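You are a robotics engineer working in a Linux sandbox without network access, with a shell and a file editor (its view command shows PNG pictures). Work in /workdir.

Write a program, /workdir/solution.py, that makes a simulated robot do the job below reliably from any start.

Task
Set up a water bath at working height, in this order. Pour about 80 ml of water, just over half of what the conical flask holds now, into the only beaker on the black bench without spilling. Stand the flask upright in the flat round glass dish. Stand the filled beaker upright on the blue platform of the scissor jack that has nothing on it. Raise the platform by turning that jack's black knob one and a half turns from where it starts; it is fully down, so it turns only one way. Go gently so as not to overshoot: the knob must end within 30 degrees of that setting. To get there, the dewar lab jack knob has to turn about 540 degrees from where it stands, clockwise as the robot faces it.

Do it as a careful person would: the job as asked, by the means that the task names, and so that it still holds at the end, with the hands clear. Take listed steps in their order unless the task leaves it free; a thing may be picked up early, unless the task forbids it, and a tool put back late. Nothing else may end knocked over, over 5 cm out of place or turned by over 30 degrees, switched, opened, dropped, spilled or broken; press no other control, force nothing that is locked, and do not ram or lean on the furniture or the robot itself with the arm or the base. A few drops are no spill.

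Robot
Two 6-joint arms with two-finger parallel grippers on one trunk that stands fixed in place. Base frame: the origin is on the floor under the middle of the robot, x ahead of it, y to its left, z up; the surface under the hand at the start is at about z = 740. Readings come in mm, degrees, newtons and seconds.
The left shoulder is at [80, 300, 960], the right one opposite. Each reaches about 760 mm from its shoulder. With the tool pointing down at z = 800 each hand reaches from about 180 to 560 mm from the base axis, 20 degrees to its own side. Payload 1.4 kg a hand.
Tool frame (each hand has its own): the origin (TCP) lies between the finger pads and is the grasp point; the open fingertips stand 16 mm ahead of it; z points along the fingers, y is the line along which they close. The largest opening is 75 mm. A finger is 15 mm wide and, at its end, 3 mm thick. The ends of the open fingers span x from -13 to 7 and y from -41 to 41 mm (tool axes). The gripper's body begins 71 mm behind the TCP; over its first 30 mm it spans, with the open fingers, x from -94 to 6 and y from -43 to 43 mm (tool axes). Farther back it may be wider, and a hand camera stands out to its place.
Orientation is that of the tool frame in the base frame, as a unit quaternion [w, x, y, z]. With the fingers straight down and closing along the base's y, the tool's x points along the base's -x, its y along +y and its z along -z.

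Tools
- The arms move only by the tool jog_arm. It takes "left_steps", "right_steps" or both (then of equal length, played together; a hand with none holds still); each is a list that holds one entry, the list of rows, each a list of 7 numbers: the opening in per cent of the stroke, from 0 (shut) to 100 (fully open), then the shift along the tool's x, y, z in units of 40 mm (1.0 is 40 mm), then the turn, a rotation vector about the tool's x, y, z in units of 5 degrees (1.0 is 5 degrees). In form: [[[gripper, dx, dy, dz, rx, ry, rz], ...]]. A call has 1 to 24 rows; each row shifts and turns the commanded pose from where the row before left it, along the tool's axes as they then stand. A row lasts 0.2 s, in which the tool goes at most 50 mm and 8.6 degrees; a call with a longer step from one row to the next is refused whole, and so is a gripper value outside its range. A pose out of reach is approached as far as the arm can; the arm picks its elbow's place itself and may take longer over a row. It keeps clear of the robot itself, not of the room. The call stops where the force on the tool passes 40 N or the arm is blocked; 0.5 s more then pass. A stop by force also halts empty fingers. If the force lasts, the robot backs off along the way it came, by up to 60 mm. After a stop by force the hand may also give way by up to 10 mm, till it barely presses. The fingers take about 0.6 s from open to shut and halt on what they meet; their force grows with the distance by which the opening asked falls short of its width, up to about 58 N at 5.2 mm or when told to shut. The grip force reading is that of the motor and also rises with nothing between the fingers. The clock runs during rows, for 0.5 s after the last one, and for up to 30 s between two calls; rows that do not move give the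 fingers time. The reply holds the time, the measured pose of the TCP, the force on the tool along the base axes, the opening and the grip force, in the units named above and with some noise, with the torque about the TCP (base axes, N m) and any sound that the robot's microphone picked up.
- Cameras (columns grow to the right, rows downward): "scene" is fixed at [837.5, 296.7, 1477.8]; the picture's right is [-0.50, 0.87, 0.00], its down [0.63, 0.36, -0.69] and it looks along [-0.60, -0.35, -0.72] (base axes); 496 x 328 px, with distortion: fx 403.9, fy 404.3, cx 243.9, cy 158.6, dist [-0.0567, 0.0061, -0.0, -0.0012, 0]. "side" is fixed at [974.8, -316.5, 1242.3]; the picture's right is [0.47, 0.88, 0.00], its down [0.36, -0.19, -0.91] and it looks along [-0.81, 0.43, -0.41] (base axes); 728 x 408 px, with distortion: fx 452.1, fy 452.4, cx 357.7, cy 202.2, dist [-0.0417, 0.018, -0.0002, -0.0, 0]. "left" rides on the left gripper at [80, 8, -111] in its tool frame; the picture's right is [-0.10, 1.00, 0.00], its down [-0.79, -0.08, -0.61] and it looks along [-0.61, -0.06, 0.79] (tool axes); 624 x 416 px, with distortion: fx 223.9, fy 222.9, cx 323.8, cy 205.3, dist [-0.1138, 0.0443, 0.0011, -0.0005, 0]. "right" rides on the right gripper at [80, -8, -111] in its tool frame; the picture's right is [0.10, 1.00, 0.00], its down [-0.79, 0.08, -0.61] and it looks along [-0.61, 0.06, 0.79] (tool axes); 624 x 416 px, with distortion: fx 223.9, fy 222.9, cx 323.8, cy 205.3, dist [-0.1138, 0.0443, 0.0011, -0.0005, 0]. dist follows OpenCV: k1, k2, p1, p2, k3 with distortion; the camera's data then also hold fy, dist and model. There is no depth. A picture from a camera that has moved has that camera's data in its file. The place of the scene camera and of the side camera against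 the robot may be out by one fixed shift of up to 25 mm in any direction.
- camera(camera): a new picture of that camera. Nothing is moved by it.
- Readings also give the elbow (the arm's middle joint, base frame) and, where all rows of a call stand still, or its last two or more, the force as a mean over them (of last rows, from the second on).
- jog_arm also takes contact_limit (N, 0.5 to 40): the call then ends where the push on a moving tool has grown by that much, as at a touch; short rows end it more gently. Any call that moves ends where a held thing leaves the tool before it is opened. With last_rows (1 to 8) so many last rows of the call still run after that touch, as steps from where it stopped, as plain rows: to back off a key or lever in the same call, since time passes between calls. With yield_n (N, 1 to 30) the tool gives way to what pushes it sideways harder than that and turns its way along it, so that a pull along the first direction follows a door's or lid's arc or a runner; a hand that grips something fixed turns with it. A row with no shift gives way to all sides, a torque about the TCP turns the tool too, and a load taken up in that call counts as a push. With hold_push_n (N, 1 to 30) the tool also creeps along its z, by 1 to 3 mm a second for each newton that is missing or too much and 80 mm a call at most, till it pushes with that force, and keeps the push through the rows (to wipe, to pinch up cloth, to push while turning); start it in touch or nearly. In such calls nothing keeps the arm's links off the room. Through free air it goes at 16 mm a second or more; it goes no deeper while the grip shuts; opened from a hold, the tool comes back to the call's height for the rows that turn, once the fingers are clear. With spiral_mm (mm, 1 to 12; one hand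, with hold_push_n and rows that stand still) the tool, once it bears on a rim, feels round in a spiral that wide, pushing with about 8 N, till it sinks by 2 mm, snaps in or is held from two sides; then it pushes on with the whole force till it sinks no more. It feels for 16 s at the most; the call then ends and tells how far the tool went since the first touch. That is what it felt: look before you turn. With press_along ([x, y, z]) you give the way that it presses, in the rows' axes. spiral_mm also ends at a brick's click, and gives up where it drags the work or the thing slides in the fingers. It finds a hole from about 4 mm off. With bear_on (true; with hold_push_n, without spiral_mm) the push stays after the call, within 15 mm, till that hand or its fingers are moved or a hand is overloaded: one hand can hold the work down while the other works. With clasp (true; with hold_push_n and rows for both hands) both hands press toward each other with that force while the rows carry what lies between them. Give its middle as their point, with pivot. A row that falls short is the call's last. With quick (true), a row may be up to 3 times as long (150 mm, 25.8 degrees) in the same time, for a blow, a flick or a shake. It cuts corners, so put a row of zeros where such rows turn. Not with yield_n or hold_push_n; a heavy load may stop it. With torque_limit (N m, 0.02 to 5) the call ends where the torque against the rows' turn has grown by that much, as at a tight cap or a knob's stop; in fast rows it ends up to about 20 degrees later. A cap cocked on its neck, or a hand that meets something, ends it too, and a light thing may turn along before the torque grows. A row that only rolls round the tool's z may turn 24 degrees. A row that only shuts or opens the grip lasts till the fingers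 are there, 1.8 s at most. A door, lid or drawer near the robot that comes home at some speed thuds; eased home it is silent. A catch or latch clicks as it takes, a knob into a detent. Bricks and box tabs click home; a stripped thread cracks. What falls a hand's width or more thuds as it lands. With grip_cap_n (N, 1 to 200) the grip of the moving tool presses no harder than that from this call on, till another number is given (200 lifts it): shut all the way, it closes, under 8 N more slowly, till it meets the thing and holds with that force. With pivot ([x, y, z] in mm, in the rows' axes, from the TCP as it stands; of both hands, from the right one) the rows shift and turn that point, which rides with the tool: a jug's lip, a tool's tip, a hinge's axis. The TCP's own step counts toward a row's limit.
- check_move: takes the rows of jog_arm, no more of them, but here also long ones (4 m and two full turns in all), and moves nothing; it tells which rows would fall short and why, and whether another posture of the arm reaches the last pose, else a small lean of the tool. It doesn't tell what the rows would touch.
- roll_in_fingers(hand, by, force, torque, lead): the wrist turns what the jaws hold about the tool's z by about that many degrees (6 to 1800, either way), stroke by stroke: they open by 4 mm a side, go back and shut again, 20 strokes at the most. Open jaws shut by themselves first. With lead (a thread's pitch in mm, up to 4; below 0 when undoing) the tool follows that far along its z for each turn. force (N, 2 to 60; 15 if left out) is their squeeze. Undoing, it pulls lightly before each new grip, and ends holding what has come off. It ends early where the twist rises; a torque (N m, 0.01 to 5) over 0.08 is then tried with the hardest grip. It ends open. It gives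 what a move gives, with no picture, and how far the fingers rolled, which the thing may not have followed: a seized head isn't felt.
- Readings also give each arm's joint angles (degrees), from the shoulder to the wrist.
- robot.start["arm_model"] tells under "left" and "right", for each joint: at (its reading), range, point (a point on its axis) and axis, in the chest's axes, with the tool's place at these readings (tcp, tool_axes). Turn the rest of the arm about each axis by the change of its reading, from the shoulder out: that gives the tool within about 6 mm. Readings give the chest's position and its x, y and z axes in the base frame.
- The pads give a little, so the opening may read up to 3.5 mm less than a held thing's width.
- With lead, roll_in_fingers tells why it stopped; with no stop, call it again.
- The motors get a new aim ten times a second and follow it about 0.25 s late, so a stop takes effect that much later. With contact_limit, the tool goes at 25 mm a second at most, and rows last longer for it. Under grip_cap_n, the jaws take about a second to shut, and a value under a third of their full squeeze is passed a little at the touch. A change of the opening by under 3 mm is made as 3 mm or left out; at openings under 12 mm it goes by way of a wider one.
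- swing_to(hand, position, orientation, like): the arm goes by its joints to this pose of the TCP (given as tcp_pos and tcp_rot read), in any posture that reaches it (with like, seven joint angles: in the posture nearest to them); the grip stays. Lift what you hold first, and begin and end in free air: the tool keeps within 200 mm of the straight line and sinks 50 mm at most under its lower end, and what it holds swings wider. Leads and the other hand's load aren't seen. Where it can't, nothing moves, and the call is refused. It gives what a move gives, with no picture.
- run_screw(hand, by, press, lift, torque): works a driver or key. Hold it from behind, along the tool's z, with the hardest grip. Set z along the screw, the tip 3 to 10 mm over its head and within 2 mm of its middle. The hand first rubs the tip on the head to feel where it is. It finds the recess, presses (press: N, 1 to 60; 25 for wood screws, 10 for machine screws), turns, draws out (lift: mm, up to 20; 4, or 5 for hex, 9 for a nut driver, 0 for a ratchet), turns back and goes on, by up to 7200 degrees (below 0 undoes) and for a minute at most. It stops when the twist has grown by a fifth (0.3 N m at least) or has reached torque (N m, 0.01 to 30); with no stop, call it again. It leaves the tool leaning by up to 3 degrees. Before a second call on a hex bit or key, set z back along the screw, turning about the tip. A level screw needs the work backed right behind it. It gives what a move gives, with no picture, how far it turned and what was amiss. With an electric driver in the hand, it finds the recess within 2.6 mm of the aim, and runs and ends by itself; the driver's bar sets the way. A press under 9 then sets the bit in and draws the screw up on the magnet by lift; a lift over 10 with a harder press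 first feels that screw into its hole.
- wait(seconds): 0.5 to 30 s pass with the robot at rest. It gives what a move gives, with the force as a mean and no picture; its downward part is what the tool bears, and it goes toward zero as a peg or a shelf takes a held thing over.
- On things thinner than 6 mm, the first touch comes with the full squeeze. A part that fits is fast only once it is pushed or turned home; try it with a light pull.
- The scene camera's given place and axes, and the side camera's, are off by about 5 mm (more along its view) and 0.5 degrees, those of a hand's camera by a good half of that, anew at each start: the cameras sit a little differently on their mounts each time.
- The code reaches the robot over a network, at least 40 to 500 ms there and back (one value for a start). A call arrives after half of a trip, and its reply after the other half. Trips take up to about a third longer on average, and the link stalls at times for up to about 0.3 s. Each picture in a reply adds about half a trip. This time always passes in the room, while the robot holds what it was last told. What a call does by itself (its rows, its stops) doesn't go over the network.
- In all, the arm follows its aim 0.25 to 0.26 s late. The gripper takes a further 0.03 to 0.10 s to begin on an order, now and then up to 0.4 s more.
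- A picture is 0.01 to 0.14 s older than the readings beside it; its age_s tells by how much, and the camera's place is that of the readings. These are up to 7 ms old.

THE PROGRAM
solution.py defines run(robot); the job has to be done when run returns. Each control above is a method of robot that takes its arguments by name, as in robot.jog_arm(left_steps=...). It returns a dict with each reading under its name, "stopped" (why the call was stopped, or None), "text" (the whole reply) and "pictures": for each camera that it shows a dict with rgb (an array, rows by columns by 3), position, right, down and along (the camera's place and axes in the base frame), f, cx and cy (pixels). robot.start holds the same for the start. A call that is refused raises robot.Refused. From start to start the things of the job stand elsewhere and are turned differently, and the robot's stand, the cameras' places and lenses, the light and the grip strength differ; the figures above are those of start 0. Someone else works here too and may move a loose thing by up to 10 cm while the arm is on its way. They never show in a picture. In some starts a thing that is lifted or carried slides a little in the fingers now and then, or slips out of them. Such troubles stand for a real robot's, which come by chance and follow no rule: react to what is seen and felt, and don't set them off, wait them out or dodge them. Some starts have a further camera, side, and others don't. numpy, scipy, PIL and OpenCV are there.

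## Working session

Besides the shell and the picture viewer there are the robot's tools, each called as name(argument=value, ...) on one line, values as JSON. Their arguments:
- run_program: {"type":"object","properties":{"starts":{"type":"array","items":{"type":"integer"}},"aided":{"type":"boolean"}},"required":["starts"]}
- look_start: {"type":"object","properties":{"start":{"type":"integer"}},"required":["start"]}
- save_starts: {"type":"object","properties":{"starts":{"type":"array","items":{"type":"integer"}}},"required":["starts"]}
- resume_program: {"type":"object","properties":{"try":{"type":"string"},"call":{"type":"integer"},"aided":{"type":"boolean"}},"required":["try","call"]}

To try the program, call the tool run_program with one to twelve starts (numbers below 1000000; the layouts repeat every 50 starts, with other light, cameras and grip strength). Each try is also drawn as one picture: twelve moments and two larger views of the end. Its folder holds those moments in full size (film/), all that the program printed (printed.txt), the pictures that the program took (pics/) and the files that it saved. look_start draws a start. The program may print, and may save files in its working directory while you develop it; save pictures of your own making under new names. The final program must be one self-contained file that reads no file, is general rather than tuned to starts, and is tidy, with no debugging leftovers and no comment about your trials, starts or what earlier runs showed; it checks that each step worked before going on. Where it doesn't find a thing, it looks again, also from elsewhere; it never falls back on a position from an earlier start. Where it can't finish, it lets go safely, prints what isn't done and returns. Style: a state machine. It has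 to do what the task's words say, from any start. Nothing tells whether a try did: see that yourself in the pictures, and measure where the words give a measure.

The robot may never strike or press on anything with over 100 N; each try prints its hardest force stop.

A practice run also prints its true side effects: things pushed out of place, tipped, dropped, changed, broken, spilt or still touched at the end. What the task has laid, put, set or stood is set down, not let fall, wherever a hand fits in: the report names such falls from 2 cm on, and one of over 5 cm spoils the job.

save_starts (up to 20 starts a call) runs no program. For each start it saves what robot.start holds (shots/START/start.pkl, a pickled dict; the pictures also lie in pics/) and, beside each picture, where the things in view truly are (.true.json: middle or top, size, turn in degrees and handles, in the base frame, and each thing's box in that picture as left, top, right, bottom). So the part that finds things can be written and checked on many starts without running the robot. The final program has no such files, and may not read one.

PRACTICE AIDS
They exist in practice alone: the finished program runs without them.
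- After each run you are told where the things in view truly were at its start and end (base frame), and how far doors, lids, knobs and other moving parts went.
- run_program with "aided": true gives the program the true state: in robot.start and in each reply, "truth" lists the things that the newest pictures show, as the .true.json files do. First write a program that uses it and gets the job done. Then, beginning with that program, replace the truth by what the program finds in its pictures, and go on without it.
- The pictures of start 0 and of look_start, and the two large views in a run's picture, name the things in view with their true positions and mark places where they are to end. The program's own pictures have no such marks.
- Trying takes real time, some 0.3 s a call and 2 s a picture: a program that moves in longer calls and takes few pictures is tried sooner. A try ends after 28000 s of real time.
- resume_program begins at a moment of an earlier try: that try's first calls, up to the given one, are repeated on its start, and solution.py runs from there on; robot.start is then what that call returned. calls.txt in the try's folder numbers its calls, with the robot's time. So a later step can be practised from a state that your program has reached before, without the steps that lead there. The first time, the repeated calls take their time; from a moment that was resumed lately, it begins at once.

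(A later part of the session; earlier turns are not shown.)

```bash
cd /workdir; cat src/p5_arm.py src/p6_plan.py src/p7_rig.py
```

```text
# ---------------------------------------------------------------- moving an arm

class Trouble(Exception):
    """A step did not work."""


class Arm:
    """Moves one hand to true poses, allowing for the calibration and for the lag and sag of its soft joints."""

    LAG = np.array([0.18, 0.6, 0.42, 0.27, 0.29, 0.3])
    STIFFNESS = np.array([80.0, 80, 80, 10, 10, 10])

    def __init__(self, robot, hand, calibration):
        self.robot, self.hand, self.calibration = robot, hand, calibration
        self.opening = 100.0
        self.sag, self.direction = np.zeros(6), np.zeros(6)
        self.thing, self.grasp, self.mass = None, None, 0.0
        self.read(robot.start)
        self.command, self.target, self.in_step = self.reading, self.q, True

    def read(self, reply):
        w, x, y, z = reply[self.hand + "_tcp_rot"]
        self.reading = (np.array(reply[self.hand + "_tcp_pos"], float), Rotation.from_quat([x, y, z, w]).as_matrix())
        self.q = np.delete(np.array(reply[self.hand + "_joint angles"], float), 2)
        self.width = float(reply[self.hand + "_grip_width"])
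        self.force = np.array(reply.get(self.hand + "_mean force", reply[self.hand + "_contact_force"]), float)
        self.reply = reply

    @property
    def pose(self):
        """Where the tool truly is."""
        p0, R0 = forward(self.hand, self.q)
        p, R = self.calibration.true_pose(self.hand, self.q)
        return p + R @ R0.T @ (self.reading[0] - p0), R @ R0.T @ self.reading[1]

    @property
    def load_pose(self):
        """Where the held thing truly is."""
        return compose(self.pose, self.grasp)

    @property
    def load_balls(self):
        return None if self.thing is None else balls_at(self.thing.balls(), self.grasp)

    @property
    def aim(self):
        """The true pose that the tool was last sent to."""
        return self.calibration.true_pose(self.hand, self.target)

    def joints(self, pose):
        q = self.calibration.joints_for(self.hand, pose)
        if joint_margin(q) < -6:
            raise Trouble("a pose is out of the %s arm's reach" % self.hand)
        return np.clip(q, JOINT_LOW + 1, JOINT_HIGH - 1)

    def droop(self, q):
        """Degrees by which the load pulls each joint off its command."""
        if not self.mass:
            return np.zeros(6)
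        centre = (self.grasp[0] + 45 * self.grasp[1][:, 2], np.eye(3))
        heights = np.array([compose(forward(self.hand, q + d), centre)[0][2] for d in np.vstack([np.zeros(6), np.eye(6)])])
        return -9.81e-3 * self.mass * (heights[1:] - heights[0]) / DEG ** 2 / self.STIFFNESS

    def _command_for(self, q):
        moving = abs(q - self.target) > 0.04
        self.direction = np.where(moving, np.sign(q - self.target), self.direction)
        self.target = q
        command = q + self.sag + self.LAG * self.direction - self.droop(q)
        return forward(self.hand, np.clip(command, JOINT_LOW + 0.3, JOINT_HIGH - 0.3))

    def _send(self, commands, **options):
        """Plays commanded poses as rows. Returns why the robot stopped, or None."""
        rows, last = [], self.command
        for command in commands:
            for p, R in between(last, command, 48, 8.4):
                rows.append([self.opening, *(last[1].T @ (p - last[0]) / 40), *(turn_of(last[1].T @ R) / 5)])
                last = (p, R)
        self.command = last
        for k in range(0, len(rows), 24):
            steps = [[[float(x) for x in row] for row in rows[k:k + 24]]]
            self.read(self.robot.jog_arm(**{self.hand + "_steps": steps}, **options))
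            stop = self.reply["stopped"] or ("out of reach" if "hand out of reach" in self.reply["text"] else None)
            if stop:
                self.command, self.target, self.direction = self.reading, self.q, np.zeros(6)
                self.in_step = False
                return stop
        return None

    def regain_step(self):
        """After a stop the robot's commanded pose is known only roughly; an absolute move makes it exact again."""
        if self.in_step:
            return
        x, y, z, w = Rotation.from_matrix(self.command[1]).as_quat()
        try:
            self.read(self.robot.swing_to(hand=self.hand, position=self.command[0].tolist(), orientation=[w, x, y, z],
                                          like=np.insert(self.q, 2, 0).tolist()))
            self.in_step = not self.reply["stopped"]
        except self.robot.Refused:
            pass

    def lead(self, poses):
        """One row for each true pose."""
        stop = self.follow_joints([self.joints(pose) for pose in poses])
        if stop:
            raise Trouble("the %s arm was stopped: %s" % (self.hand, stop))

    def follow_joints(self, path, **options):
        return self._send([self._command_for(q) for q in path], **options)

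    def move(self, pose, step=20.0, angle=5.0):
        """Straight line to a true pose."""
        self.lead(smooth([self.aim, pose], step, angle))

    def rest(self, rows=2, **options):
        return self._send([self.command] * rows, **options)

    def bear(self, mass):
        """Takes up a weight (kg), or hands it over to what the thing stands on, without moving the tool."""
        commands, sag = [], self.sag
        for share, self.mass in zip(np.linspace(1, 0, 6), np.linspace(self.mass, mass, 6)):
            self.sag, self.direction = sag * share, self.direction * share
            commands.append(self._command_for(self.target))
        return self._send(commands[1:])

    def grip(self, width, rows=1, **options):
        self.opening = float(np.clip(width / 0.75, 0, 100))
        return self.rest(rows, **options)

    def settle(self, pose=None, tolerance=1.0, tries=5):
        """Works the joints through their friction until the tool is at the pose. Returns the error left, in mm."""
        pose = self.aim if pose is None else pose
        goal = self.joints(pose)
        for attempt in range(tries + 1):
            p, R = self.pose
            error = np.linalg.norm(p - pose[0]) + 1.0 * np.linalg.norm(turn_of(R.T @ pose[1]))
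            if error < tolerance or attempt == tries:
                return error
            miss = goal - self.joints(self.pose)
            wanted = abs(miss) > 0.06
            self.sag = self.sag + wanted * (miss - (goal - self.target))
            self.direction = np.where(wanted, np.sign(miss), self.direction)
            self.target = np.where(wanted, goal, self.target)
            self._send([self._command_for(self.target)] * 2)

    def look(self, spread=0.3):
        """A placed picture from the hand's camera, taken at rest."""
        self.rest(2)
        view = View(self.hand, self.robot.camera(camera=self.hand)["pictures"][self.hand])
        view.joints = self.q
        view.hide_hand(self.width)
        self.calibration.add(view, spread)
        return view


# ---------------------------------------------------------------- what the arms must keep clear of

SHOULDER_PLATE = ((-100, -450, 795), (168, 450, 853))
BENCH_EDGE = -238.0


def look_pose(hand, point, az, elevation, distance, above=22.0, roll=0.0):
    """Tool pose whose camera looks toward `az` and down at a point that lies `above` degrees up the picture."""
    sight = rot_z(az) @ rot_y(90 + elevation)
    R = sight @ rot_z(90 + roll) @ rot_x(-above) @ CAMERA_AXES[hand].T
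    return point - distance * sight[:, 2] - R @ CAMERA_PLACE[hand], R


def arm_balls(hand, q, opening=75.0):
    """Balls (x, y, z, radius) that cover the arm; the first ten are the fingers."""
    points, R = chain(hand, q)
    g = opening / 2
    tool = np.array([(x, s * (g + y), z, r) for s in (1, -1) for x, y, z, r in (
        (-3, 2, 8, 9), (-10, 7, -20, 15), (-15, 13, -55, 20), (-50, 13, -60, 17), (-82, 13, -64, 12))]
        + [(x, y, -84, 24) for x in (-22, -66) for y in (-24, 24)]
        + [(-44, 0, z, 35) for z in (-115, -145, -175)]
        + [(88, 0, -121, 24), (50, 0, -125, 11), (20, 0, -125, 11)], float)
    upward = unit(points[3] - points[2])
    outward = np.cross(upward, rot_z(-SIDE[hand] * q[0])[:, 1])
    links = [(*(points[3] + 55 * outward), 42), (*points[2], 45), (*points[1], 50)]
    links += [(*(points[1] + (points[2] - points[1]) * t), 38) for t in (0.25, 0.5, 0.75)]
    links += [(*(points[0] + (points[1] - points[0]) * t), 40) for t in (0.4, 0.7)]
    return np.vstack([balls_at(tool, (points[-1], R)), links])


def box_gap(points, low, high):
    d = np.maximum(np.asarray(low) - points, points - np.asarray(high))
    return np.linalg.norm(np.maximum(d, 0), axis=1) + np.minimum(d.max(1), 0)


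def post_gap(points, place, radius, top):
    d = np.c_[np.linalg.norm(points[:, :2] - place[:2], axis=1) - radius, points[:, 2] - top]
    return np.linalg.norm(np.maximum(d, 0), axis=1) + np.minimum(d.max(1), 0)


class Room:
    """Free space: above the bench, off the robot, the jack, the glassware and the clutter round the work area."""

    def __init__(self, jack, posts=(), other_arm=None, ceiling_of_unknown=None):
        self.jack, self.posts, self.other_arm, self.unknown = jack, list(posts), other_arm, ceiling_of_unknown

    @staticmethod
    def robot_hides(eye, point):
        line = np.linspace(0, 1, 15)[:, None]
        return (box_gap(eye + (point - eye) * line, *SHOULDER_PLATE) < 42 * line[:, 0]).any()

    def gaps(self, balls, bench=True):
        p, own = balls[:, :3], self.jack.to_own(balls[:, :3])
        gaps = [p[:, 2] - BENCH * bench,
                box_gap(p, *SHOULDER_PLATE),
                post_gap(p, np.array([-40.0, 0]), 40, 2000),
                box_gap(own, (*-PLATE_HALF, 0), (*PLATE_HALF, PLATE_TOP)),
                box_gap(own, (-128, -28, 0), (0, 28, PLATE_TOP)),
                box_gap(own, (120, 120, 0), (900, 900, 905)), box_gap(own, (25, 325, 0), (900, 900, 840)),
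                box_gap(own, (115, -900, 0), (900, -280, 935)), box_gap(own, (0, -900, 0), (900, -325, 785)),
                box_gap(own, (-120, -900, 0), (900, -570, 960))]
        gaps += [post_gap(p, *post) for post in self.posts]
        if self.unknown is not None:
            gaps.append(box_gap(own, (-250, -900, 0), (900, 900, self.unknown)))
        gaps = np.min(gaps, axis=0) - balls[:, 3]
        return gaps if self.other_arm is None else np.minimum(gaps, self.arm_gaps(balls))

    def arm_gaps(self, balls):
        apart = np.linalg.norm(balls[:, None, :3] - self.other_arm[None, :, :3], axis=2) - self.other_arm[:, 3]
        return apart.min(1) - balls[:, 3] - 15

    def clearance(self, hand, q, opening=75.0, load=None):
        """Least gap, in mm, between the room and the arm with the balls that it carries (tool axes)."""
        balls = arm_balls(hand, q, opening)
        gap = min(self.gaps(balls).min(), (post_gap(balls[:22, :3], arm_root(hand), 55, 1010) - balls[:22, 3]).min())
        if load is not None:
            carried = balls_at(load, forward(hand, q))
            gap = min(gap, self.gaps(carried).min(), (post_gap(carried[:, :3], arm_root(hand), 55, 1010) - load[:, 3]).min())
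        return gap


def joint_line(hand, a, b, step=30.0, angle=7.0):
    """Joint angles from a (left out) to b, in steps that move the tool by about `step` mm and `angle` degrees."""
    poses = [forward(hand, a + (b - a) * t) for t in np.linspace(0, 1, 5)]
    need = max(max(np.linalg.norm(v[0] - u[0]) / step, np.linalg.norm(turn_of(u[1].T @ v[1])) / angle)
               for u, v in zip(poses, poses[1:]))
    n = max(1, int(np.ceil(4 * need)))
    return [a + (b - a) * k / n for k in range(1, n + 1)]


def find_route(hand, start, goal, room, opening=75.0, wanted=15.0):
    """A path of joint angles for the empty hand: direct, or by way of raised postures. None if all are blocked."""
    def raised(q, up, back=0.0):
        p, R = forward(hand, q)
        for share in (1.0, 0.7, 0.4):
            for lean in (0, 10, 20, 35):
                higher = inverse(hand, (p + share * (up * UP - back * R[:, 2]),
                                        turn(-lean * rot_z(-SIDE[hand] * q[0])[:, 1]) @ R))
                if joint_margin(higher) > 0:
                    return higher
        return q

    at_start, at_goal = (room.clearance(hand, q, opening) - 2 for q in (start, goal))
    tucked = np.array([(start[0] + goal[0]) / 2, 0, 80, 60, 90, (start[5] + goal[5]) / 2])
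    ways = [[]] + [via for way in ((45, 30), (60, 0), (110, 60), (130, 0), (220, 0)) for via in (
        [raised(start, *way)], [raised(goal, *way)], [raised(start, *way), raised(goal, *way)])]
    ways += [[raised(start, *way), *middle, raised(goal, *way)] for way in ((110, 60), (130, 0))
             for middle in ([tucked], [np.r_[start[0], tucked[1:]], np.r_[goal[0], tucked[1:]]])]
    best = (None, -6.0)
    for via in ways:
        stations = [start, *via, goal]
        path = [q for a, b in zip(stations, stations[1:]) for q in joint_line(hand, a, b)]
        gone = np.cumsum([np.linalg.norm(forward(hand, a)[0] - forward(hand, b)[0]) for a, b in zip([start] + path, path)])
        needed = np.minimum(wanted, np.minimum(at_start + gone / 8, max(at_goal, 0) + (gone[-1] - gone) / 8))
        spare = min(room.clearance(hand, q, opening) - gap for q, gap in zip(path, needed))
        if spare > best[1]:
            best = (path, spare)
        if spare >= 0:
            break
    return best[0]


# ---------------------------------------------------------------- both arms in the room

PARKED = np.array([-8.0, 0, 85, 60, 90, 0])
SURVEY_VIEWS = (((-70, 230, -30, 58, 330), (-70, 230, 25, 55, 330)),
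                ((-130, 330, 0, 62, 280), (20, 220, 0, 55, 280), (-170, 120, 0, 60, 280)))
OTHER = {"left": "right", "right": "left"}
JACK_VIEWS = ((0, 52, 320), (-45, 58, 290), (35, 50, 335), (-20, 65, 300), (15, 45, 360))


class Rig:
    """The two arms, what is known of the bench, and the moves and looks that the steps are made of."""

    def __init__(self, robot):
        self.robot = robot
        self.calibration = Calibration()
        self.arms = {hand: Arm(robot, hand, self.calibration) for hand in SIDE}
        self.places = {}
        self.rough_jack, self.ceiling = None, 925.0

    @property
    def jack(self):
        return self.calibration.jack or self.rough_jack

    def room(self, hand, without=(), other=None):
        """What this hand must keep clear of; `other` stands in for the other arm's joint angles."""
        neighbour = self.arms[OTHER[hand]]
        posts = [(place, radius, place[2] + top) for thing, place in self.places.items() if thing not in without
                 for radius, top in thing.posts]
        if other is None or neighbour.thing is not None:
            other = neighbour.q
        balls = arm_balls(neighbour.hand, other, neighbour.width)
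        if neighbour.thing is not None:
            balls = np.vstack([balls, balls_at(neighbour.thing.balls(), neighbour.load_pose)])
        return Room(self.jack, posts, balls, self.ceiling)

    def go_joints(self, hand, q, without=()):
        arm = self.arms[hand]
        if self.room(hand).arm_gaps(arm_balls(hand, q)).min() < 15:
            self.park(OTHER[hand])
        path = find_route(hand, arm.target, q, self.room(hand, without), arm.width)
        if path is None and self.park(OTHER[hand]):
            path = find_route(hand, arm.target, q, self.room(hand, without), arm.width)
        if path is None:
            raise Trouble("the %s arm has no free way" % hand)
        arm.sag = np.zeros(6)
        if arm.follow_joints(path):
            raise Trouble("the %s arm was stopped on its way" % hand)

    def go(self, hand, pose, without=()):
        self.go_joints(hand, self.arms[hand].joints(pose), without)

    def park(self, hand):
        """Draws an empty arm back out of the way. Returns whether it moved."""
        arm = self.arms[hand]
        if arm.thing is not None or abs(arm.target - PARKED).max() < 1:
            return False
        path = find_route(hand, arm.target, PARKED, self.room(hand), arm.width)
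        if path is None:
            return False
        arm.sag = np.zeros(6)
        arm.follow_joints(path)
        arm.regain_step()
        return True

    def viewpoint(self, hand, point, az, elevation, distance, above=22.0, room=None):
        """The free pose nearest to the wanted one from which the hand's camera sees a point, or None."""
        room = room or self.room(hand, other=PARKED)
        options = sorted(itertools.product((0, -10, 10, -20, 20, -35, 35, -50, 50), (0, -6, 6, -13, 13, 20),
                                           (0, -20, 20, -40, 40), (0, 40)),
                         key=lambda o: abs(o[0]) + 2 * abs(o[1]) + abs(o[2]) / 4 + o[3] / 2)
        for more_az, more_elevation, roll, more_distance in options:
            pose = look_pose(hand, point, az + more_az, elevation + more_elevation, distance + more_distance, above, roll)
            q = self.calibration.joints_for(hand, pose)
            eye = pose[0] + pose[1] @ CAMERA_PLACE[hand]
            if joint_margin(q) > 5 and room.clearance(hand, q) > 15 and not room.robot_hides(eye, point):
                return pose
        return None

    def look_at(self, hand, point, swing, elevation, distance, spread=0.3):
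        """A picture of a point, taken `swing` degrees off the line from the shoulder, inward if positive."""
        az = azimuth(point - arm_root(hand)) + swing * SIDE[hand]
        pose = self.viewpoint(hand, point, az, elevation, distance)
        if pose is None:
            return None
        self.go(hand, pose)
        return self.arms[hand].look(spread)

    def find_jack(self):
        """Finds the jack and calibrates both arms against it."""
        for arm in self.arms.values():
            arm.grip(75)
            arm.move(moved(arm.aim, max(0.0, 960 - arm.aim[0][2]) * UP))
        first = [View(name, picture) for name, picture in self.robot.start["pictures"].items()]
        for view in first:
            if view.name in SIDE:
                view.hide_hand(75)
        self.rough_jack = find_platform(first, (540, 0), 300)[0]
        self.calibration.jack = None
        if not any(self.sight_jack(hand) for hand in ("right", "left")):
            raise Trouble("the empty scissor jack was not found")
        for hand in ("right", "left"):
            self.calibrate(hand)

    def sight_jack(self, hand):
        """Looks for the platform with one hand, and tells by its sides' lengths which way the jack faces."""
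        for spot in (self.rough_jack.origin, (540, 0), (540, -200), (540, 200)):
            view = self.look_at(hand, at_height(spot, PLATE_TOP), 0, 52, 320)
            jack, share = find_platform([view], spot, 260) if view else (None, 0)
            if share > 0.6:
                break
        else:
            return False
        self.rough_jack = jack
        views = [view] + [self.look_at(hand, at_height(jack.origin, PLATE_TOP), *way) for way in JACK_VIEWS[1:3]]
        trials = []
        for yaw in (jack.yaw - 90, jack.yaw, jack.yaw + 90):
            if abs(yaw) < 70:
                trial = Calibration(Jack(*jack.origin[:2], yaw))
                for view in filter(None, views):
                    trial.add(copy.deepcopy(view), 1.3 if len(trial.views) < 2 else 0.5)
                trials.append(trial)
        best = max(trials, key=Calibration.merit)
        if len(best.views) >= 2:
            vars(self.calibration).update(vars(best))
        return self.calibration.jack is not None

    def calibrate(self, hand):
        for way in JACK_VIEWS:
            count = sum(view.name == hand for view in self.calibration.views)
            if count >= 3:
                return
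            self.look_at(hand, at_height(self.jack.origin, PLATE_TOP), *way, spread=1.3 if count < 2 else 0.5)
        if sum(view.name == hand for view in self.calibration.views) < 2:
            raise Trouble("the %s camera could not be aligned with the jack" % hand)

    def free_places(self, thing, centre, half, cell):
        """Places on the bench round `centre` where the thing could be standing."""
        places = plan_grid(centre, half, cell, BENCH).reshape(-1, 3)
        room = Room(self.jack, [(place, other.radius, BENCH + 50) for other, place in self.places.items()
                                if other is not thing and place[2] < BENCH + 10])
        gap = room.gaps(np.c_[places + 6 * UP, np.zeros(len(places))], bench=False)
        own = self.jack.to_own(places)
        return places[(gap > thing.radius - 12) & (own[:, 0] > BENCH_EDGE) & (own[:, 0] < 190) & (abs(own[:, 1]) < 520)]

    def spot(self, thing, view, half=125.0):
        """Where one picture shows the thing near its last known place, or None."""
        place, match = thing.search([view], self.free_places(thing, self.places[thing], half, 3.0))
        return place if match > thing.threshold else None

    def survey(self, things):
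        """Searches the whole work area for these things, from more and more viewpoints."""
        for thing in things:
            self.places.pop(thing, None)
        self.ceiling, views = 890.0, {hand: [] for hand in SIDE}
        for ways in SURVEY_VIEWS:
            for hand in SIDE:
                for ahead, aside, *way in ways:
                    views[hand].append(self.look_at(hand, self.jack.to_base([ahead, aside * SIDE[hand], BENCH]), *way))
                self.park(hand)
            for thing in (thing for thing in things if thing not in self.places):
                place, match = max((thing.search(list(filter(None, views[hand])), self.free_places(
                    thing, self.jack.to_base([-30, 250 * side, 0]), 300, 4.0)) for hand, side in SIDE.items()),
                    key=lambda found: found[1])
                if match > thing.threshold:
                    self.places[thing] = place
            if all(thing in self.places for thing in things):
                self.ceiling = None
                return
        raise Trouble("not found: the " + ", the ".join(thing.name for thing in things if thing not in self.places))

    def locate(self, thing, hand):
        """Looks at a thing from close by until two looks in a row agree on where it stands."""
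        last = self.places.get(thing)
        for attempt, swing in enumerate((0, -30, 25, 0, -30, 25)):
            if attempt == 3 or thing not in self.places:
                self.survey([thing])
            view = self.look_at(hand, self.places[thing] + 0.3 * thing.height * UP, swing, 52, 260)
            place = view and self.spot(thing, view)
            if place is not None:
                self.places[thing] = place
                if last is not None and np.linalg.norm(place - last) < 7:
                    return place
                last = place
        raise Trouble("the %s could not be located" % thing.name)

    def margin(self, hand, poses, room, opening=75.0, load=None, enough=-90.0):
        """The least of joint margin (degrees) and clearance (mm) over these poses; stops early below `enough`."""
        least = np.inf
        for pose in poses:
            q = self.calibration.joints_for(hand, pose)
            least = min(least, joint_margin(q))
            if least > enough:
                least = min(least, room.clearance(hand, q, opening, load))
            if least <= enough:
                break
        return least

    def best(self, hand, options, poses_of, room, opening=75.0, load=None, plenty=25.0):
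        """The first of the options with plenty of margin, else the one with the most: (option, margin)."""
        best = (None, -20.0)
        for option in options:
            margin = self.margin(hand, poses_of(option), room, opening, load, best[1])
            if margin > best[1]:
                best = (option, margin)
            if margin >= plenty:
                break
        return best

    def carry(self, hand, goal):
        """Takes the held thing to a tool pose in free air: up as far as needed, round the shoulder, and down."""
        arm, root = self.arms[hand], arm_root(hand)
        start = arm.aim

        def route(height, inward):
            ends = [(at_height(p, max(p[2], height)), R) for p, R in (start, goal)]
            bearings, radii = zip(*((azimuth(p - root), np.hypot(*(p - root)[:2])) for p, _ in ends))
            turning = [rot_z(-bearing) @ R for bearing, (_, R) in zip(bearings, ends)]
            swing, twist = wrap(bearings[1] - bearings[0]), turn_of(turning[1] @ turning[0].T)
            across = [(at_height(root + (np.interp(t, (0, 1), radii) - inward * np.sin(np.pi * t)) * heading(bearings[0] + swing * t),
                                 np.interp(t, (0, 1), (ends[0][0][2], ends[1][0][2]))),
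                       rot_z(bearings[0] + swing * t) @ turn(twist * t) @ turning[0]) for t in np.linspace(0, 1, 13)]
            return [start, *across, goal]

        def poses_of(option):
            stations = route(*option)
            return [pose for a, b in zip(stations, stations[1:]) for pose in between(a, b, 25, 8)]

        lowest = max(start[0][2], goal[0][2])
        options = [(lowest + up, inward) for up in (0, 30, 60, 100, 140) for inward in (0, 50, -50, 100, -100)]
        for attempt in range(2):
            room = self.room(hand)
            wanted = min(15.0, self.margin(hand, (start, goal), room, arm.width, arm.load_balls) - 1)
            option, margin = self.best(hand, options, poses_of, room, arm.width, arm.load_balls, wanted)
            if margin >= min(wanted, 6) and margin > -5:
                return arm.lead(smooth(route(*option), 14, 3))
            self.park(OTHER[hand])
        raise Trouble("there is no free way for the %s" % arm.thing.name)
```

```bash
cd /workdir; cat src/p8_job.py; cat dev/devlib.py dev/log.py
```

```text
# ---------------------------------------------------------------- the job

WANTED_ML, WANTED_TURN = 80.0, 540.0
GRIPS = {FLASK: (110.0, 40.0, 35.0), BEAKER: (50.0, 35.0, 69.0)}  # height, dip of the fingers, width
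GLASS_KG = {FLASK: 0.11, BEAKER: 0.09}
DISH_FLOOR = 1.5
POISED = (55.0, 65.0)  # tilt and extra height at which the flask arrives over the beaker
POUR_SWEEP = ((96.0, 0.0), POISED, (80.0, 0.0), (55.0, 0.0), (68.0, 0.0))
AZIMUTHS = sorted(range(-110, 111, 10), key=abs)


def standing(place, az):
    return np.asarray(place, float), rot_z(az)


def nominal_grasp(thing):
    """The thing's pose in the tool's axes; its own x is where the fingers head."""
    height, dip, _ = GRIPS[thing]
    return invert((height * UP, tool_axes(0, dip)))


def backed_off(pose, distance):
    return moved(pose, -distance * pose[1][:, 2])


def pouring(beaker, way, tilt, higher=0.0):
    """The flask's pose, tipped toward the azimuth way[0] and spun by way[1], with its lip over the beaker."""
    az, spin = way
    tip = turn(tilt * heading(az + 90))
    above_rim = np.interp(tilt, (50, 60, 70, 78), (62, 45, 34, 26)) + higher
    lip = beaker + (BEAKER.height + above_rim) * UP - 7 * heading(az)
    return lip - tip @ (145 * UP + 16 * heading(az)), tip @ rot_z(az + spin)


def leaning(edge, az, tilt):
    """The flask's pose, leaning toward `az` on the lowest point of its foot."""
    R = rot_z(az) @ rot_y(tilt)
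    return edge - 41.5 * R[:, 0], R


def into_dish(dish, az):
    """The flask's way into a dish that is barely wider: one edge first, which then draws the dish into line."""
    return [leaning(dish + ahead * heading(az) + height * UP, az, tilt) for ahead, height, tilt in (
        (25, 32, 26), (25, 7, 26), (48, 6.5, 26), (51, 5, 16), (54, 4, 8), (56, 3, 0))]


def at_knob(jack, angle, side, height, radius=28.0):
    """Tool pose with the fingers on the knob's two faces, `angle` degrees from straight above toward the jack's left."""
    outward = jack.R @ rot_x(-angle)[:, 2]
    closing = side * jack.R[:, 0]
    return jack.to_base([KNOB_X, 0, height]) + radius * outward, np.c_[np.cross(outward, closing), closing, -outward]


class Job(Rig):
    """A state machine: each state does one step, checks it, and returns the state that follows."""

    ATTEMPTS = 8

    def __init__(self, robot):
        super().__init__(robot)
        self.pourer, self.helper = "right", "left"
        self.in_flask, self.in_beaker, self.gauge = 145.0, 0.0, None
        self.turned = 0.0
        self.open_steps = ["pour", "flask", "beaker", "knob"]

    def run(self):
        state, troubles = self.prepare, 0
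        while state is not None:
            try:
                state = state()
            except (Trouble, self.robot.Refused) as trouble:
                print("Trouble:", trouble)
                troubles += 1
                state = self.recover if troubles < self.ATTEMPTS else None
        self.withdraw()

    # ---- states

    def prepare(self):
        self.find_jack()
        self.survey([FLASK, BEAKER, DISH])
        self.pourer = "left" if self.jack.to_own(self.places[FLASK])[1] > 0 else "right"
        self.helper = OTHER[self.pourer]
        return self.next_step

    def next_step(self):
        if not self.open_steps:
            return None
        return {"pour": self.arrange, "flask": self.stand_flask, "beaker": self.stand_beaker,
                "knob": self.turn_knob}[self.open_steps[0]]

    def recover(self):
        raise SystemExit

    def withdraw(self):
        for hand in SIDE:
            self.park(hand)

    def arrange(self):
        """Sees that the beaker stands where the flask can be tipped over it."""
        place = self.locate(BEAKER, self.helper)
        if self.plan_pour(place, 9):
            return self.pour
        spots = self.jack.to_base(plan_grid((-50, 0), 300, 20, BENCH).reshape(-1, 3))
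        room = self.room(self.helper, [BEAKER], PARKED)
        free = room.gaps(np.c_[spots + 20 * UP, np.full(len(spots), BEAKER.radius)], False) > 22
        spots = spots[free & (self.jack.to_own(spots)[:, 0] > BENCH_EDGE + 45)]
        for needed in (14, 7):
            for spot in sorted(spots, key=lambda spot: np.linalg.norm(spot - place)):
                if self.plan_grip(self.helper, BEAKER, spot)[1] > needed and self.plan_pour(spot, needed):
                    self.take(self.helper, BEAKER)
                    self.stand(self.helper, spot)
                    self.locate(BEAKER, self.helper)
                    return self.pour
        raise Trouble("there is no place to pour")

    def pour(self):
        arm, watcher = self.arms[self.pourer], self.arms[self.helper]
        if arm.thing is None:
            self.take(self.pourer, FLASK)
        beaker = self.places[BEAKER]
        plan = self.plan_pour(beaker, 9) or self.plan_pour(beaker, 3)
        if not plan:
            return self.arrange
        way, watch = plan
        self.go(self.helper, watch)

        def tool(*stage):
            return compose(pouring(beaker, way, *stage), invert(arm.grasp))

        self.carry(self.pourer, tool(*POISED))
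        self.check_grip(self.pourer)
        seen = self.spot(BEAKER, watcher.look())
        if seen is None or np.linalg.norm(seen - beaker) > 8:
            return self.arrange
        self.places[BEAKER] = beaker = seen
        tilt = 70.0
        arm.lead(smooth([arm.aim] + [tool(t) for t in np.linspace(POISED[0], tilt, 4)], 10, 2.5))
        arm.settle(tolerance=3, tries=2)
        view = watcher.look()
        self.gauge = self.gauge or LevelGauge(view, BEAKER.refine([view], beaker)[0])
        while self.in_beaker < WANTED_ML - 3.5 and tilt < 100:
            tilt += 2.0 if self.in_beaker == 0 else np.clip((WANTED_ML - self.in_beaker) / 16, 0.4, 2.0)
            arm.move(tool(tilt), 2, 0.5)
            self.robot.wait(seconds=2.5 if self.in_beaker < 50 else 4)
            self.read_level(beaker)
            arm.mass = self.mass_of(FLASK)
        arm.lead(smooth([tool(t) for t in np.linspace(tilt, POISED[0], 8)] + [tool(*POISED)], 12, 2.5))
        self.read_level(beaker)
        self.open_steps.remove("pour")
        return self.next_step

    def stand_flask(self):
        hand, arm = self.pourer, self.arms[self.pourer]
        self.park(self.helper)
        if arm.thing is None:
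            self.take(hand, FLASK)
        dish = self.places[DISH]
        bearing = azimuth(dish - arm_root(hand))

        def poses_of(az):
            poses = [compose(pose, invert(arm.grasp)) for pose in into_dish(dish, az)]
            return poses + [backed_off(poses[-1], 50)]

        az, margin = self.best(hand, [bearing + a for a in AZIMUTHS], poses_of, self.room(hand, [DISH], PARKED))
        if margin < 0:
            raise Trouble("the dish is out of reach")
        for _ in range(3):
            self.carry(hand, self.plan_dish_view(dish, az))
            seen = self.spot(DISH, self.check_grip(hand))
            if seen is None:
                raise Trouble("the dish was not seen")
            self.places[DISH], known, dish = seen, dish, seen
            if np.linalg.norm(seen - known) < 7:
                break
            return self.stand_flask
        poses = poses_of(az)[:-1]
        self.carry(hand, poses[0])
        arm.settle()
        arm.move(poses[1], 5)
        arm.lead(smooth(poses[1:], 2.5, 1.5))
        self.let_go(hand)
        self.open_steps.remove("flask")
        self.park(hand)
        return self.next_step

    def stand_beaker(self):
        hand = self.helper
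        self.locate(BEAKER, hand)
        self.take(hand, BEAKER)
        toward = unit(at_height(arm_root(hand) - self.jack.origin, 0))
        for offset in (0, 15, 30):
            place = at_height(self.jack.origin + offset * toward, PLATE_TOP)
            if self.plan_grip(hand, BEAKER, place)[1] > 15:
                break
        self.stand(hand, place)
        self.open_steps.remove("beaker")
        return self.next_step

    def turn_knob(self):
        for hand in SIDE:
            self.park(hand)
        hand, side, first, last = self.plan_strokes()
        arm = self.arms[hand]
        watch = self.viewpoint(OTHER[hand], self.knob_centre(), self.jack.yaw, 30, 230, 30, self.sweep_room(hand, side, first, last))
        arm.grip(34)
        self.go(hand, backed_off(at_knob(self.jack, first, side, KNOB_Z), 45))
        if watch is not None:
            self.go(OTHER[hand], watch)
        while self.turned < WANTED_TURN - 5:
            if watch is not None:
                self.arms[OTHER[hand]].look()
            left = WANTED_TURN - self.turned
            stroke = left / np.ceil(left / (first - last))
            middle = (first + last) / 2
            self.turned += self.stroke(hand, side, middle + stroke / 2, middle - stroke / 2)
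        if watch is not None:
            self.arms[OTHER[hand]].look()
        arm.move(backed_off(arm.aim, 25))
        self.open_steps.remove("knob")
        return self.next_step

    # ---- handling the glassware

    def mass_of(self, thing):
        return GLASS_KG[thing] + (self.in_flask - self.in_beaker if thing is FLASK else self.in_beaker) / 1000

    def plan_grip(self, hand, thing, place, grasp=None):
        """From which azimuth the hand can take the thing at a place, or leave it there: (azimuth, margin)."""
        bearing = azimuth(place - arm_root(hand))

        def poses_of(az):
            pose = compose(standing(place, az), invert(grasp or nominal_grasp(thing)))
            return pose, backed_off(pose, 75), moved(pose, 30 * UP)

        return self.best(hand, [bearing + a for a in AZIMUTHS], poses_of, self.room(hand, [thing], PARKED), plenty=20)

    def take(self, hand, thing):
        """Closes in on a thing, looking as it goes, grips it and lifts it clear."""
        arm, grasp = self.arms[hand], nominal_grasp(thing)
        arm.grip(75)
        for _ in range(5):
            known = self.places[thing]
            az, margin = self.plan_grip(hand, thing, known)
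            if margin < 2:
                raise Trouble("the %s cannot be gripped where it stands" % thing.name)
            self.go(hand, backed_off(compose(standing(known, az), invert(grasp)), 75))
            place = self.spot(thing, arm.look())
            if place is None:
                self.locate(thing, hand)
                continue
            self.places[thing] = place
            if np.linalg.norm(place - known) > 7:
                continue
            pose = compose(standing(place, az), invert(grasp))
            arm.move(backed_off(pose, 45), 10)
            arm.settle(tolerance=1.5, tries=3)
            view = arm.look()
            nearer, match = thing.refine([view], place)
            if match > 0.7 * thing.threshold and np.linalg.norm(nearer - place) < 4:
                break
            arm.move(backed_off(pose, 75), 10)
        else:
            raise Trouble("the %s does not stay in place" % thing.name)
        self.places[thing] = place = (place + nearer) / 2
        arm.move(compose(standing(place, az), invert(grasp)), 7)
        arm.settle(tolerance=2, tries=2)
        arm.grip(0, rows=2)
        if abs(arm.width - GRIPS[thing][2]) > 5:
            raise Trouble("the fingers missed the %s" % thing.name)
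        held = compose(invert(arm.pose), standing(place, az))
        arm.thing, arm.grasp = thing, (held[0] * [1, 0, 1], rot_y(turn_of(held[1] @ grasp[1].T)[1]) @ grasp[1])
        del self.places[thing]
        arm.look()
        arm.target = arm.joints(arm.pose)
        arm.bear(self.mass_of(thing))
        arm.move(moved(compose(standing(place, az), invert(arm.grasp)), 28 * UP), 8)
        self.check_grip(hand)

    def check_grip(self, hand):
        """Makes sure that the thing is still held, and notes how it lies in the fingers. Returns the picture."""
        arm = self.arms[hand]
        view = arm.look()
        if arm.width < GRIPS[arm.thing][2] - 7:
            raise Trouble("the %s has slipped out" % arm.thing.name)
        return view

    def stand(self, hand, place):
        """Sets the held thing down upright at a place."""
        arm = self.arms[hand]
        az, margin = self.plan_grip(hand, arm.thing, place, arm.grasp)
        if margin < 2:
            raise Trouble("the %s cannot be set down there" % arm.thing.name)
        self.carry(hand, compose(standing(place + 25 * UP, az), invert(arm.grasp)))
        self.check_grip(hand)
        arm.move(compose(standing(place + 10 * UP, az), invert(arm.grasp)), 6)
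        arm.settle(tolerance=2.5, tries=2)
        arm.move(compose(standing(place + UP, az), invert(arm.grasp)), 3)
        self.let_go(hand)

    def let_go(self, hand):
        """Hands the weight over to the support, opens the fingers and draws them away."""
        arm = self.arms[hand]
        arm.bear(0.0)
        self.places[arm.thing] = at_height(arm.load_pose[0], PLATE_TOP if arm.load_pose[0][2] > BENCH + 35 else BENCH)
        arm.thing = None
        arm.grip(75, rows=2)
        arm.move(backed_off(arm.aim, 75), 8)

    def plan_pour(self, beaker, needed):
        """A way of tipping the flask over a beaker, and a pose to watch it from, with this margin; or None.

        The stream runs more forward than sideways of the hand, so that it misses the lower finger.
        """
        hand, arm = self.pourer, self.arms[self.pourer]
        grasp = arm.grasp if arm.thing else nominal_grasp(FLASK)
        room = self.room(hand, [FLASK, BEAKER], PARKED)
        room.posts.append((beaker, 27, BENCH + 80))
        bearing, load = azimuth(beaker - arm_root(hand)), balls_at(FLASK.balls(), grasp)
        ways = [(bearing + side * a, -side * spin) for spin in (40, 45) for a in range(70, 141, 10) for side in (1, -1)]
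        sweeps = [[compose(pouring(beaker, way, *stage), invert(grasp)) for stage in POUR_SWEEP] for way in ways]
        margins = np.array([self.margin(hand, sweep, room, 35, load, needed) for sweep in sweeps])
        for i in np.argsort(-np.minimum(margins, 15), kind="stable")[:6]:
            if margins[i] > needed:
                swept = np.array([np.vstack([arm_balls(hand, arm.joints(pose), 35), balls_at(load, pose)]) for pose in sweeps[i]])
                watch = self.plan_watch(beaker, swept)
                if watch is not None:
                    return ways[i], watch
        return None

    def plan_watch(self, beaker, swept):
        """A pose from which the helper's camera sees the water rise, clear of the pouring arm's sweep; or None."""
        hand, point = self.helper, beaker + 25 * UP
        room = self.room(hand, [BEAKER])
        room.posts.append((beaker, BEAKER.radius, BENCH + BEAKER.height))
        room.other_arm = np.vstack([room.other_arm, *swept])
        sight = Room(self.jack, other_arm=np.vstack(swept[[0, 2]]))
        options = []
        for az in azimuth(beaker - arm_root(hand)) + np.arange(-90, 91, 15):
            behind = np.array([[*(beaker + d * heading(az + a) + 2 * UP), 0] for d in (60, 105) for a in (-15, 15)])
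            backdrop = min(sight.gaps(behind, False).min(), 0) / 2
            options += [(distance / 20 + abs(roll) / 20 + elevation / 4 - backdrop, az, elevation, distance, 25, roll)
                        for elevation in (28, 36) for distance in (240, 280, 320) for roll in (0, -40, 40)]
        for _, *option in sorted(options):
            pose = look_pose(hand, point, *option)
            if self.margin(hand, [pose], room, enough=8) > 8:
                eye = pose[0] + pose[1] @ CAMERA_PLACE[hand]
                line = np.array([[*(point + (eye - point) * t), 15] for t in np.linspace(0.2, 0.9, 8)])
                if sight.gaps(line, False).min() > 0:
                    return pose
        return None

    def read_level(self, beaker):
        readings = []
        for _ in range(1 if self.in_beaker < 45 else 3):
            view = self.arms[self.helper].look()
            readings.append(self.gauge.millilitres(view, BEAKER.refine([view], beaker)[0]))
        self.in_beaker = float(np.median(readings))

    def plan_dish_view(self, dish, az):
        """A tool pose near the dish from which the camera sees it past the held flask."""
        hand, arm = self.pourer, self.arms[self.pourer]
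        rim = dish + np.array([50 * heading(a) for a in range(0, 360, 30)])

        def poses_of(option):
            swing, ahead, aside, height = option
            pose = compose(leaning(dish + rot_z(az + swing) @ [ahead, aside, height], az + swing, 26), invert(arm.grasp))
            eye = pose[0] + pose[1] @ CAMERA_PLACE[hand]
            seen = (rim - eye) @ pose[1] @ CAMERA_AXES[hand]
            seen = seen[:, :2] / seen[:, 2:]
            clear = (seen[:, 1] > -0.9).all() and (seen[:, 1] < -0.1).all() and (abs(seen[:, 0]) < 1.2).all()
            return [pose] if clear and not Room.robot_hides(eye, dish) else [moved(pose, 1e4 * UP)]

        options = [(swing, ahead, aside, height) for height in (35, 65, 100) for swing in (0, -20, 20, -45, 45)
                   for ahead in (30, 0, -30, -60) for aside in (-115, 115)]
        option, margin = self.best(hand, options, poses_of, self.room(hand, other=PARKED), arm.width, arm.load_balls, 15)
        if margin < 3:
            raise Trouble("the dish cannot be seen with the flask in hand")
        return poses_of(option)[0]

    # ---- turning the knob

    def knob_centre(self):
        return self.jack.to_base([KNOB_X, 0, KNOB_Z + KNOB_RISE * self.turned])

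    def plan_strokes(self):
        """The hand, the way round it is held, and the first and last angle of its longest free stroke."""
        best = (None, 1, 0, 0)
        for hand, side in itertools.product(SIDE, (1, -1)):
            room, free = self.room(hand, other=PARKED), []
            for angle in range(-50, 56, 5):
                pose = at_knob(self.jack, angle, side, KNOB_Z)
                q, clear = (self.calibration.joints_for(hand, p) for p in (pose, backed_off(pose, 45)))
                if min(joint_margin(q), joint_margin(clear)) > 5 and room.gaps(arm_balls(hand, q, 20)[FAR_FROM_TIPS]).min() > 8:
                    free.append(angle)
                    if free[-1] - free[0] > best[2] - best[3]:
                        best = (hand, side, free[-1], free[0])
                else:
                    free = []
        if best[2] - best[3] < 20:
            raise Trouble("the knob is out of reach")
        return best

    def sweep_room(self, hand, side, first, last):
        room = self.room(OTHER[hand])
        room.other_arm = np.vstack([arm_balls(hand, self.arms[hand].joints(at_knob(self.jack, a, side, KNOB_Z, r)), 34)
                                    for a in np.linspace(first, last, 6) for r in (28, 70)])
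        return room

    def stroke(self, hand, side, first, last):
        """Pinches the knob's faces, swings the hand round its axis and lets go. Returns the degrees turned."""
        arm = self.arms[hand]

        def pose(angle, radius=28.0, turned=0.0):
            return at_knob(self.jack, angle, side, KNOB_Z + KNOB_RISE * (self.turned + turned), radius)

        def angle_now():
            outward = -arm.pose[1][:, 2] @ self.jack.R
            return np.arctan2(outward[1], outward[2]) / DEG

        arm.lead(smooth([arm.aim] + [pose(a, 55) for a in np.linspace(angle_now(), first, 6)], 15, 6))
        arm.move(pose(first), 7)
        arm.settle(tolerance=2.5, tries=2)
        arm.grip(0, rows=2)
        if not 10 < arm.width < 24:
            raise Trouble("the fingers missed the knob")
        before = angle_now()
        arm.lead(smooth([pose(a, turned=first - a) for a in np.linspace(first, last, 13)], 10, 4))
        turned = before - angle_now()
        arm.grip(34, rows=2)
        arm.move(pose(last, 55, turned), 9)
        return turned


def run(robot):
    Job(robot).run()


import pickle,time
LOG=[];QLOG=[];TAG=['']
np.set_printoptions(precision=2,suppress=True,linewidth=170)
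_look=Arm.look
def look(self,*a,**k):
    v=_look(self,*a,**k);LOG.append(dict(tag=TAG[0],v=v,truth=self.reply.get('truth'),t=self.reply['time_s'],pose=self.pose,width=self.width,grasp=self.grasp if self.thing else None,thing=self.thing and self.thing.name));return v
Arm.look=look
_send=Arm._send
def send(self,commands,**k):
    r=_send(self,commands,**k)
    QLOG.append(dict(tag=TAG[0],hand=self.hand,cmd=inverse(self.hand,self.command),q=self.q,target=self.target,dir=self.direction,sag=self.sag,n=len(commands),force=self.force,t=self.reply['time_s'],width=self.width,truth=self.reply.get('truth'),pose=self.pose,stopped=r,grasp=self.grasp if self.thing else None,mass=self.mass,aim=self.aim,gf=self.reply.get(self.hand+'_gripper_force')));return r
Arm._send=send
def dump(rig):
    out=[]
    for l in LOG:
        v=l['v'];rig.calibration.place(v);c=copy.copy(v);c.layers={};c.free=np.packbits(c.free);c.rgb=cv2.imencode('.png',c.rgb)[1];out.append({**l,'v':c.__dict__})
    j=rig.jack
    pickle.dump(dict(views=out,q=QLOG,jack=(*j.origin[:2],j.yaw),errors=rig.calibration.errors),open('log.pkl','wb'))
NAMES=(('flask','conical flask'),('beaker','lab beaker'),('dish','petri dish'))
def truth(r,name): return next((t for t in r.get('truth',[]) if t['name']==name),None)
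def true_jack(robot):
    J=truth(robot.start,'dewar lab jack top');return Jack(J['top'][0],J['top'][1],J['yaw']+90)
def true_places(rig,r):
    tj=true_jack(rig.robot);o={}
    for k,n in NAMES:
        t=truth(r,n)
        if t: o[k]=at_height(rig.jack.to_base(tj.to_own(np.array(t['centre'])+(2*heading(t['yaw']) if k=='beaker' else 0))),BENCH)
    return o
def tell(rig,tag,h='right'):
    a=rig.arms[h];r=a.reply;o=[]
    for t in r.get('truth',[]):
        if t['name'] in('conical flask','lab beaker','petri dish'): o.append((t['name'][:7],t['centre'],t['tilt']))
        if t['name']=='dewar lab jack knob': o.append(('knob',t['now']))
    print(tag,'t',r['time_s'],'err',a.pose[0]-a.aim[0],'dq',a.q-a.target,'w',a.width,'F',a.force,o)
import traceback,functools
TRACE=[]
def tr(*a): TRACE.append(' '.join(map(str,a)))
def traced(cls,name,show=True,keep=False):
    f=getattr(cls,name)
    @functools.wraps(f)
    def g(self,*a,**k):
        old=TAG[0];TAG[0]=(old+'/' if old else '')+name
        try:
            r=f(self,*a,**k)
            if show: tr('  '*TAG[0].count('/'),QLOG[-1]['t'] if QLOG else 0,name,[getattr(x,'name',x) for x in a if not isinstance(x,(tuple,Room,list,np.ndarray))],'->',getattr(r,'__name__',r if not isinstance(r,View) else 'view'),note(self,name))
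            return r
        except Exception as e:
            tr('  '*TAG[0].count('/'),QLOG[-1]['t'] if QLOG else 0,name,'!!',repr(e));raise
        finally: TAG[0]=old
    setattr(cls,name,g)
def note(job,name):
    if not isinstance(job,Job): return ''
    if name=='read_level':
        a=job.arms[job.pourer];return 'ml %.1f tilt %.1f'%(job.in_beaker,np.arccos(a.load_pose[1][2,2])/DEG)
    if name=='stroke': return 'sum %.1f truth %s'%(job.turned,[t['now'] for t in QLOG[-1]['truth'] or [] if t['name']=='dewar lab jack knob'])
    if name in('survey',): return {k.name:v.round(1).tolist() for k,v in job.places.items()}
    return ''
for n in 'prepare survey locate spot arrange pour stand_flask stand_beaker turn_knob take stand let_go read_level stroke plan_strokes check_grip carry recover'.split(): traced(Job,n)
for n in 'find_jack plan_pour plan_watch'.split(): traced(Job,n,False)
def run(robot):
    job=Job(robot)
    try: job.run()
    except SystemExit: print('gave up')
    finally:
        dump(job);open('trace.txt','w').write('\n'.join(TRACE))
```

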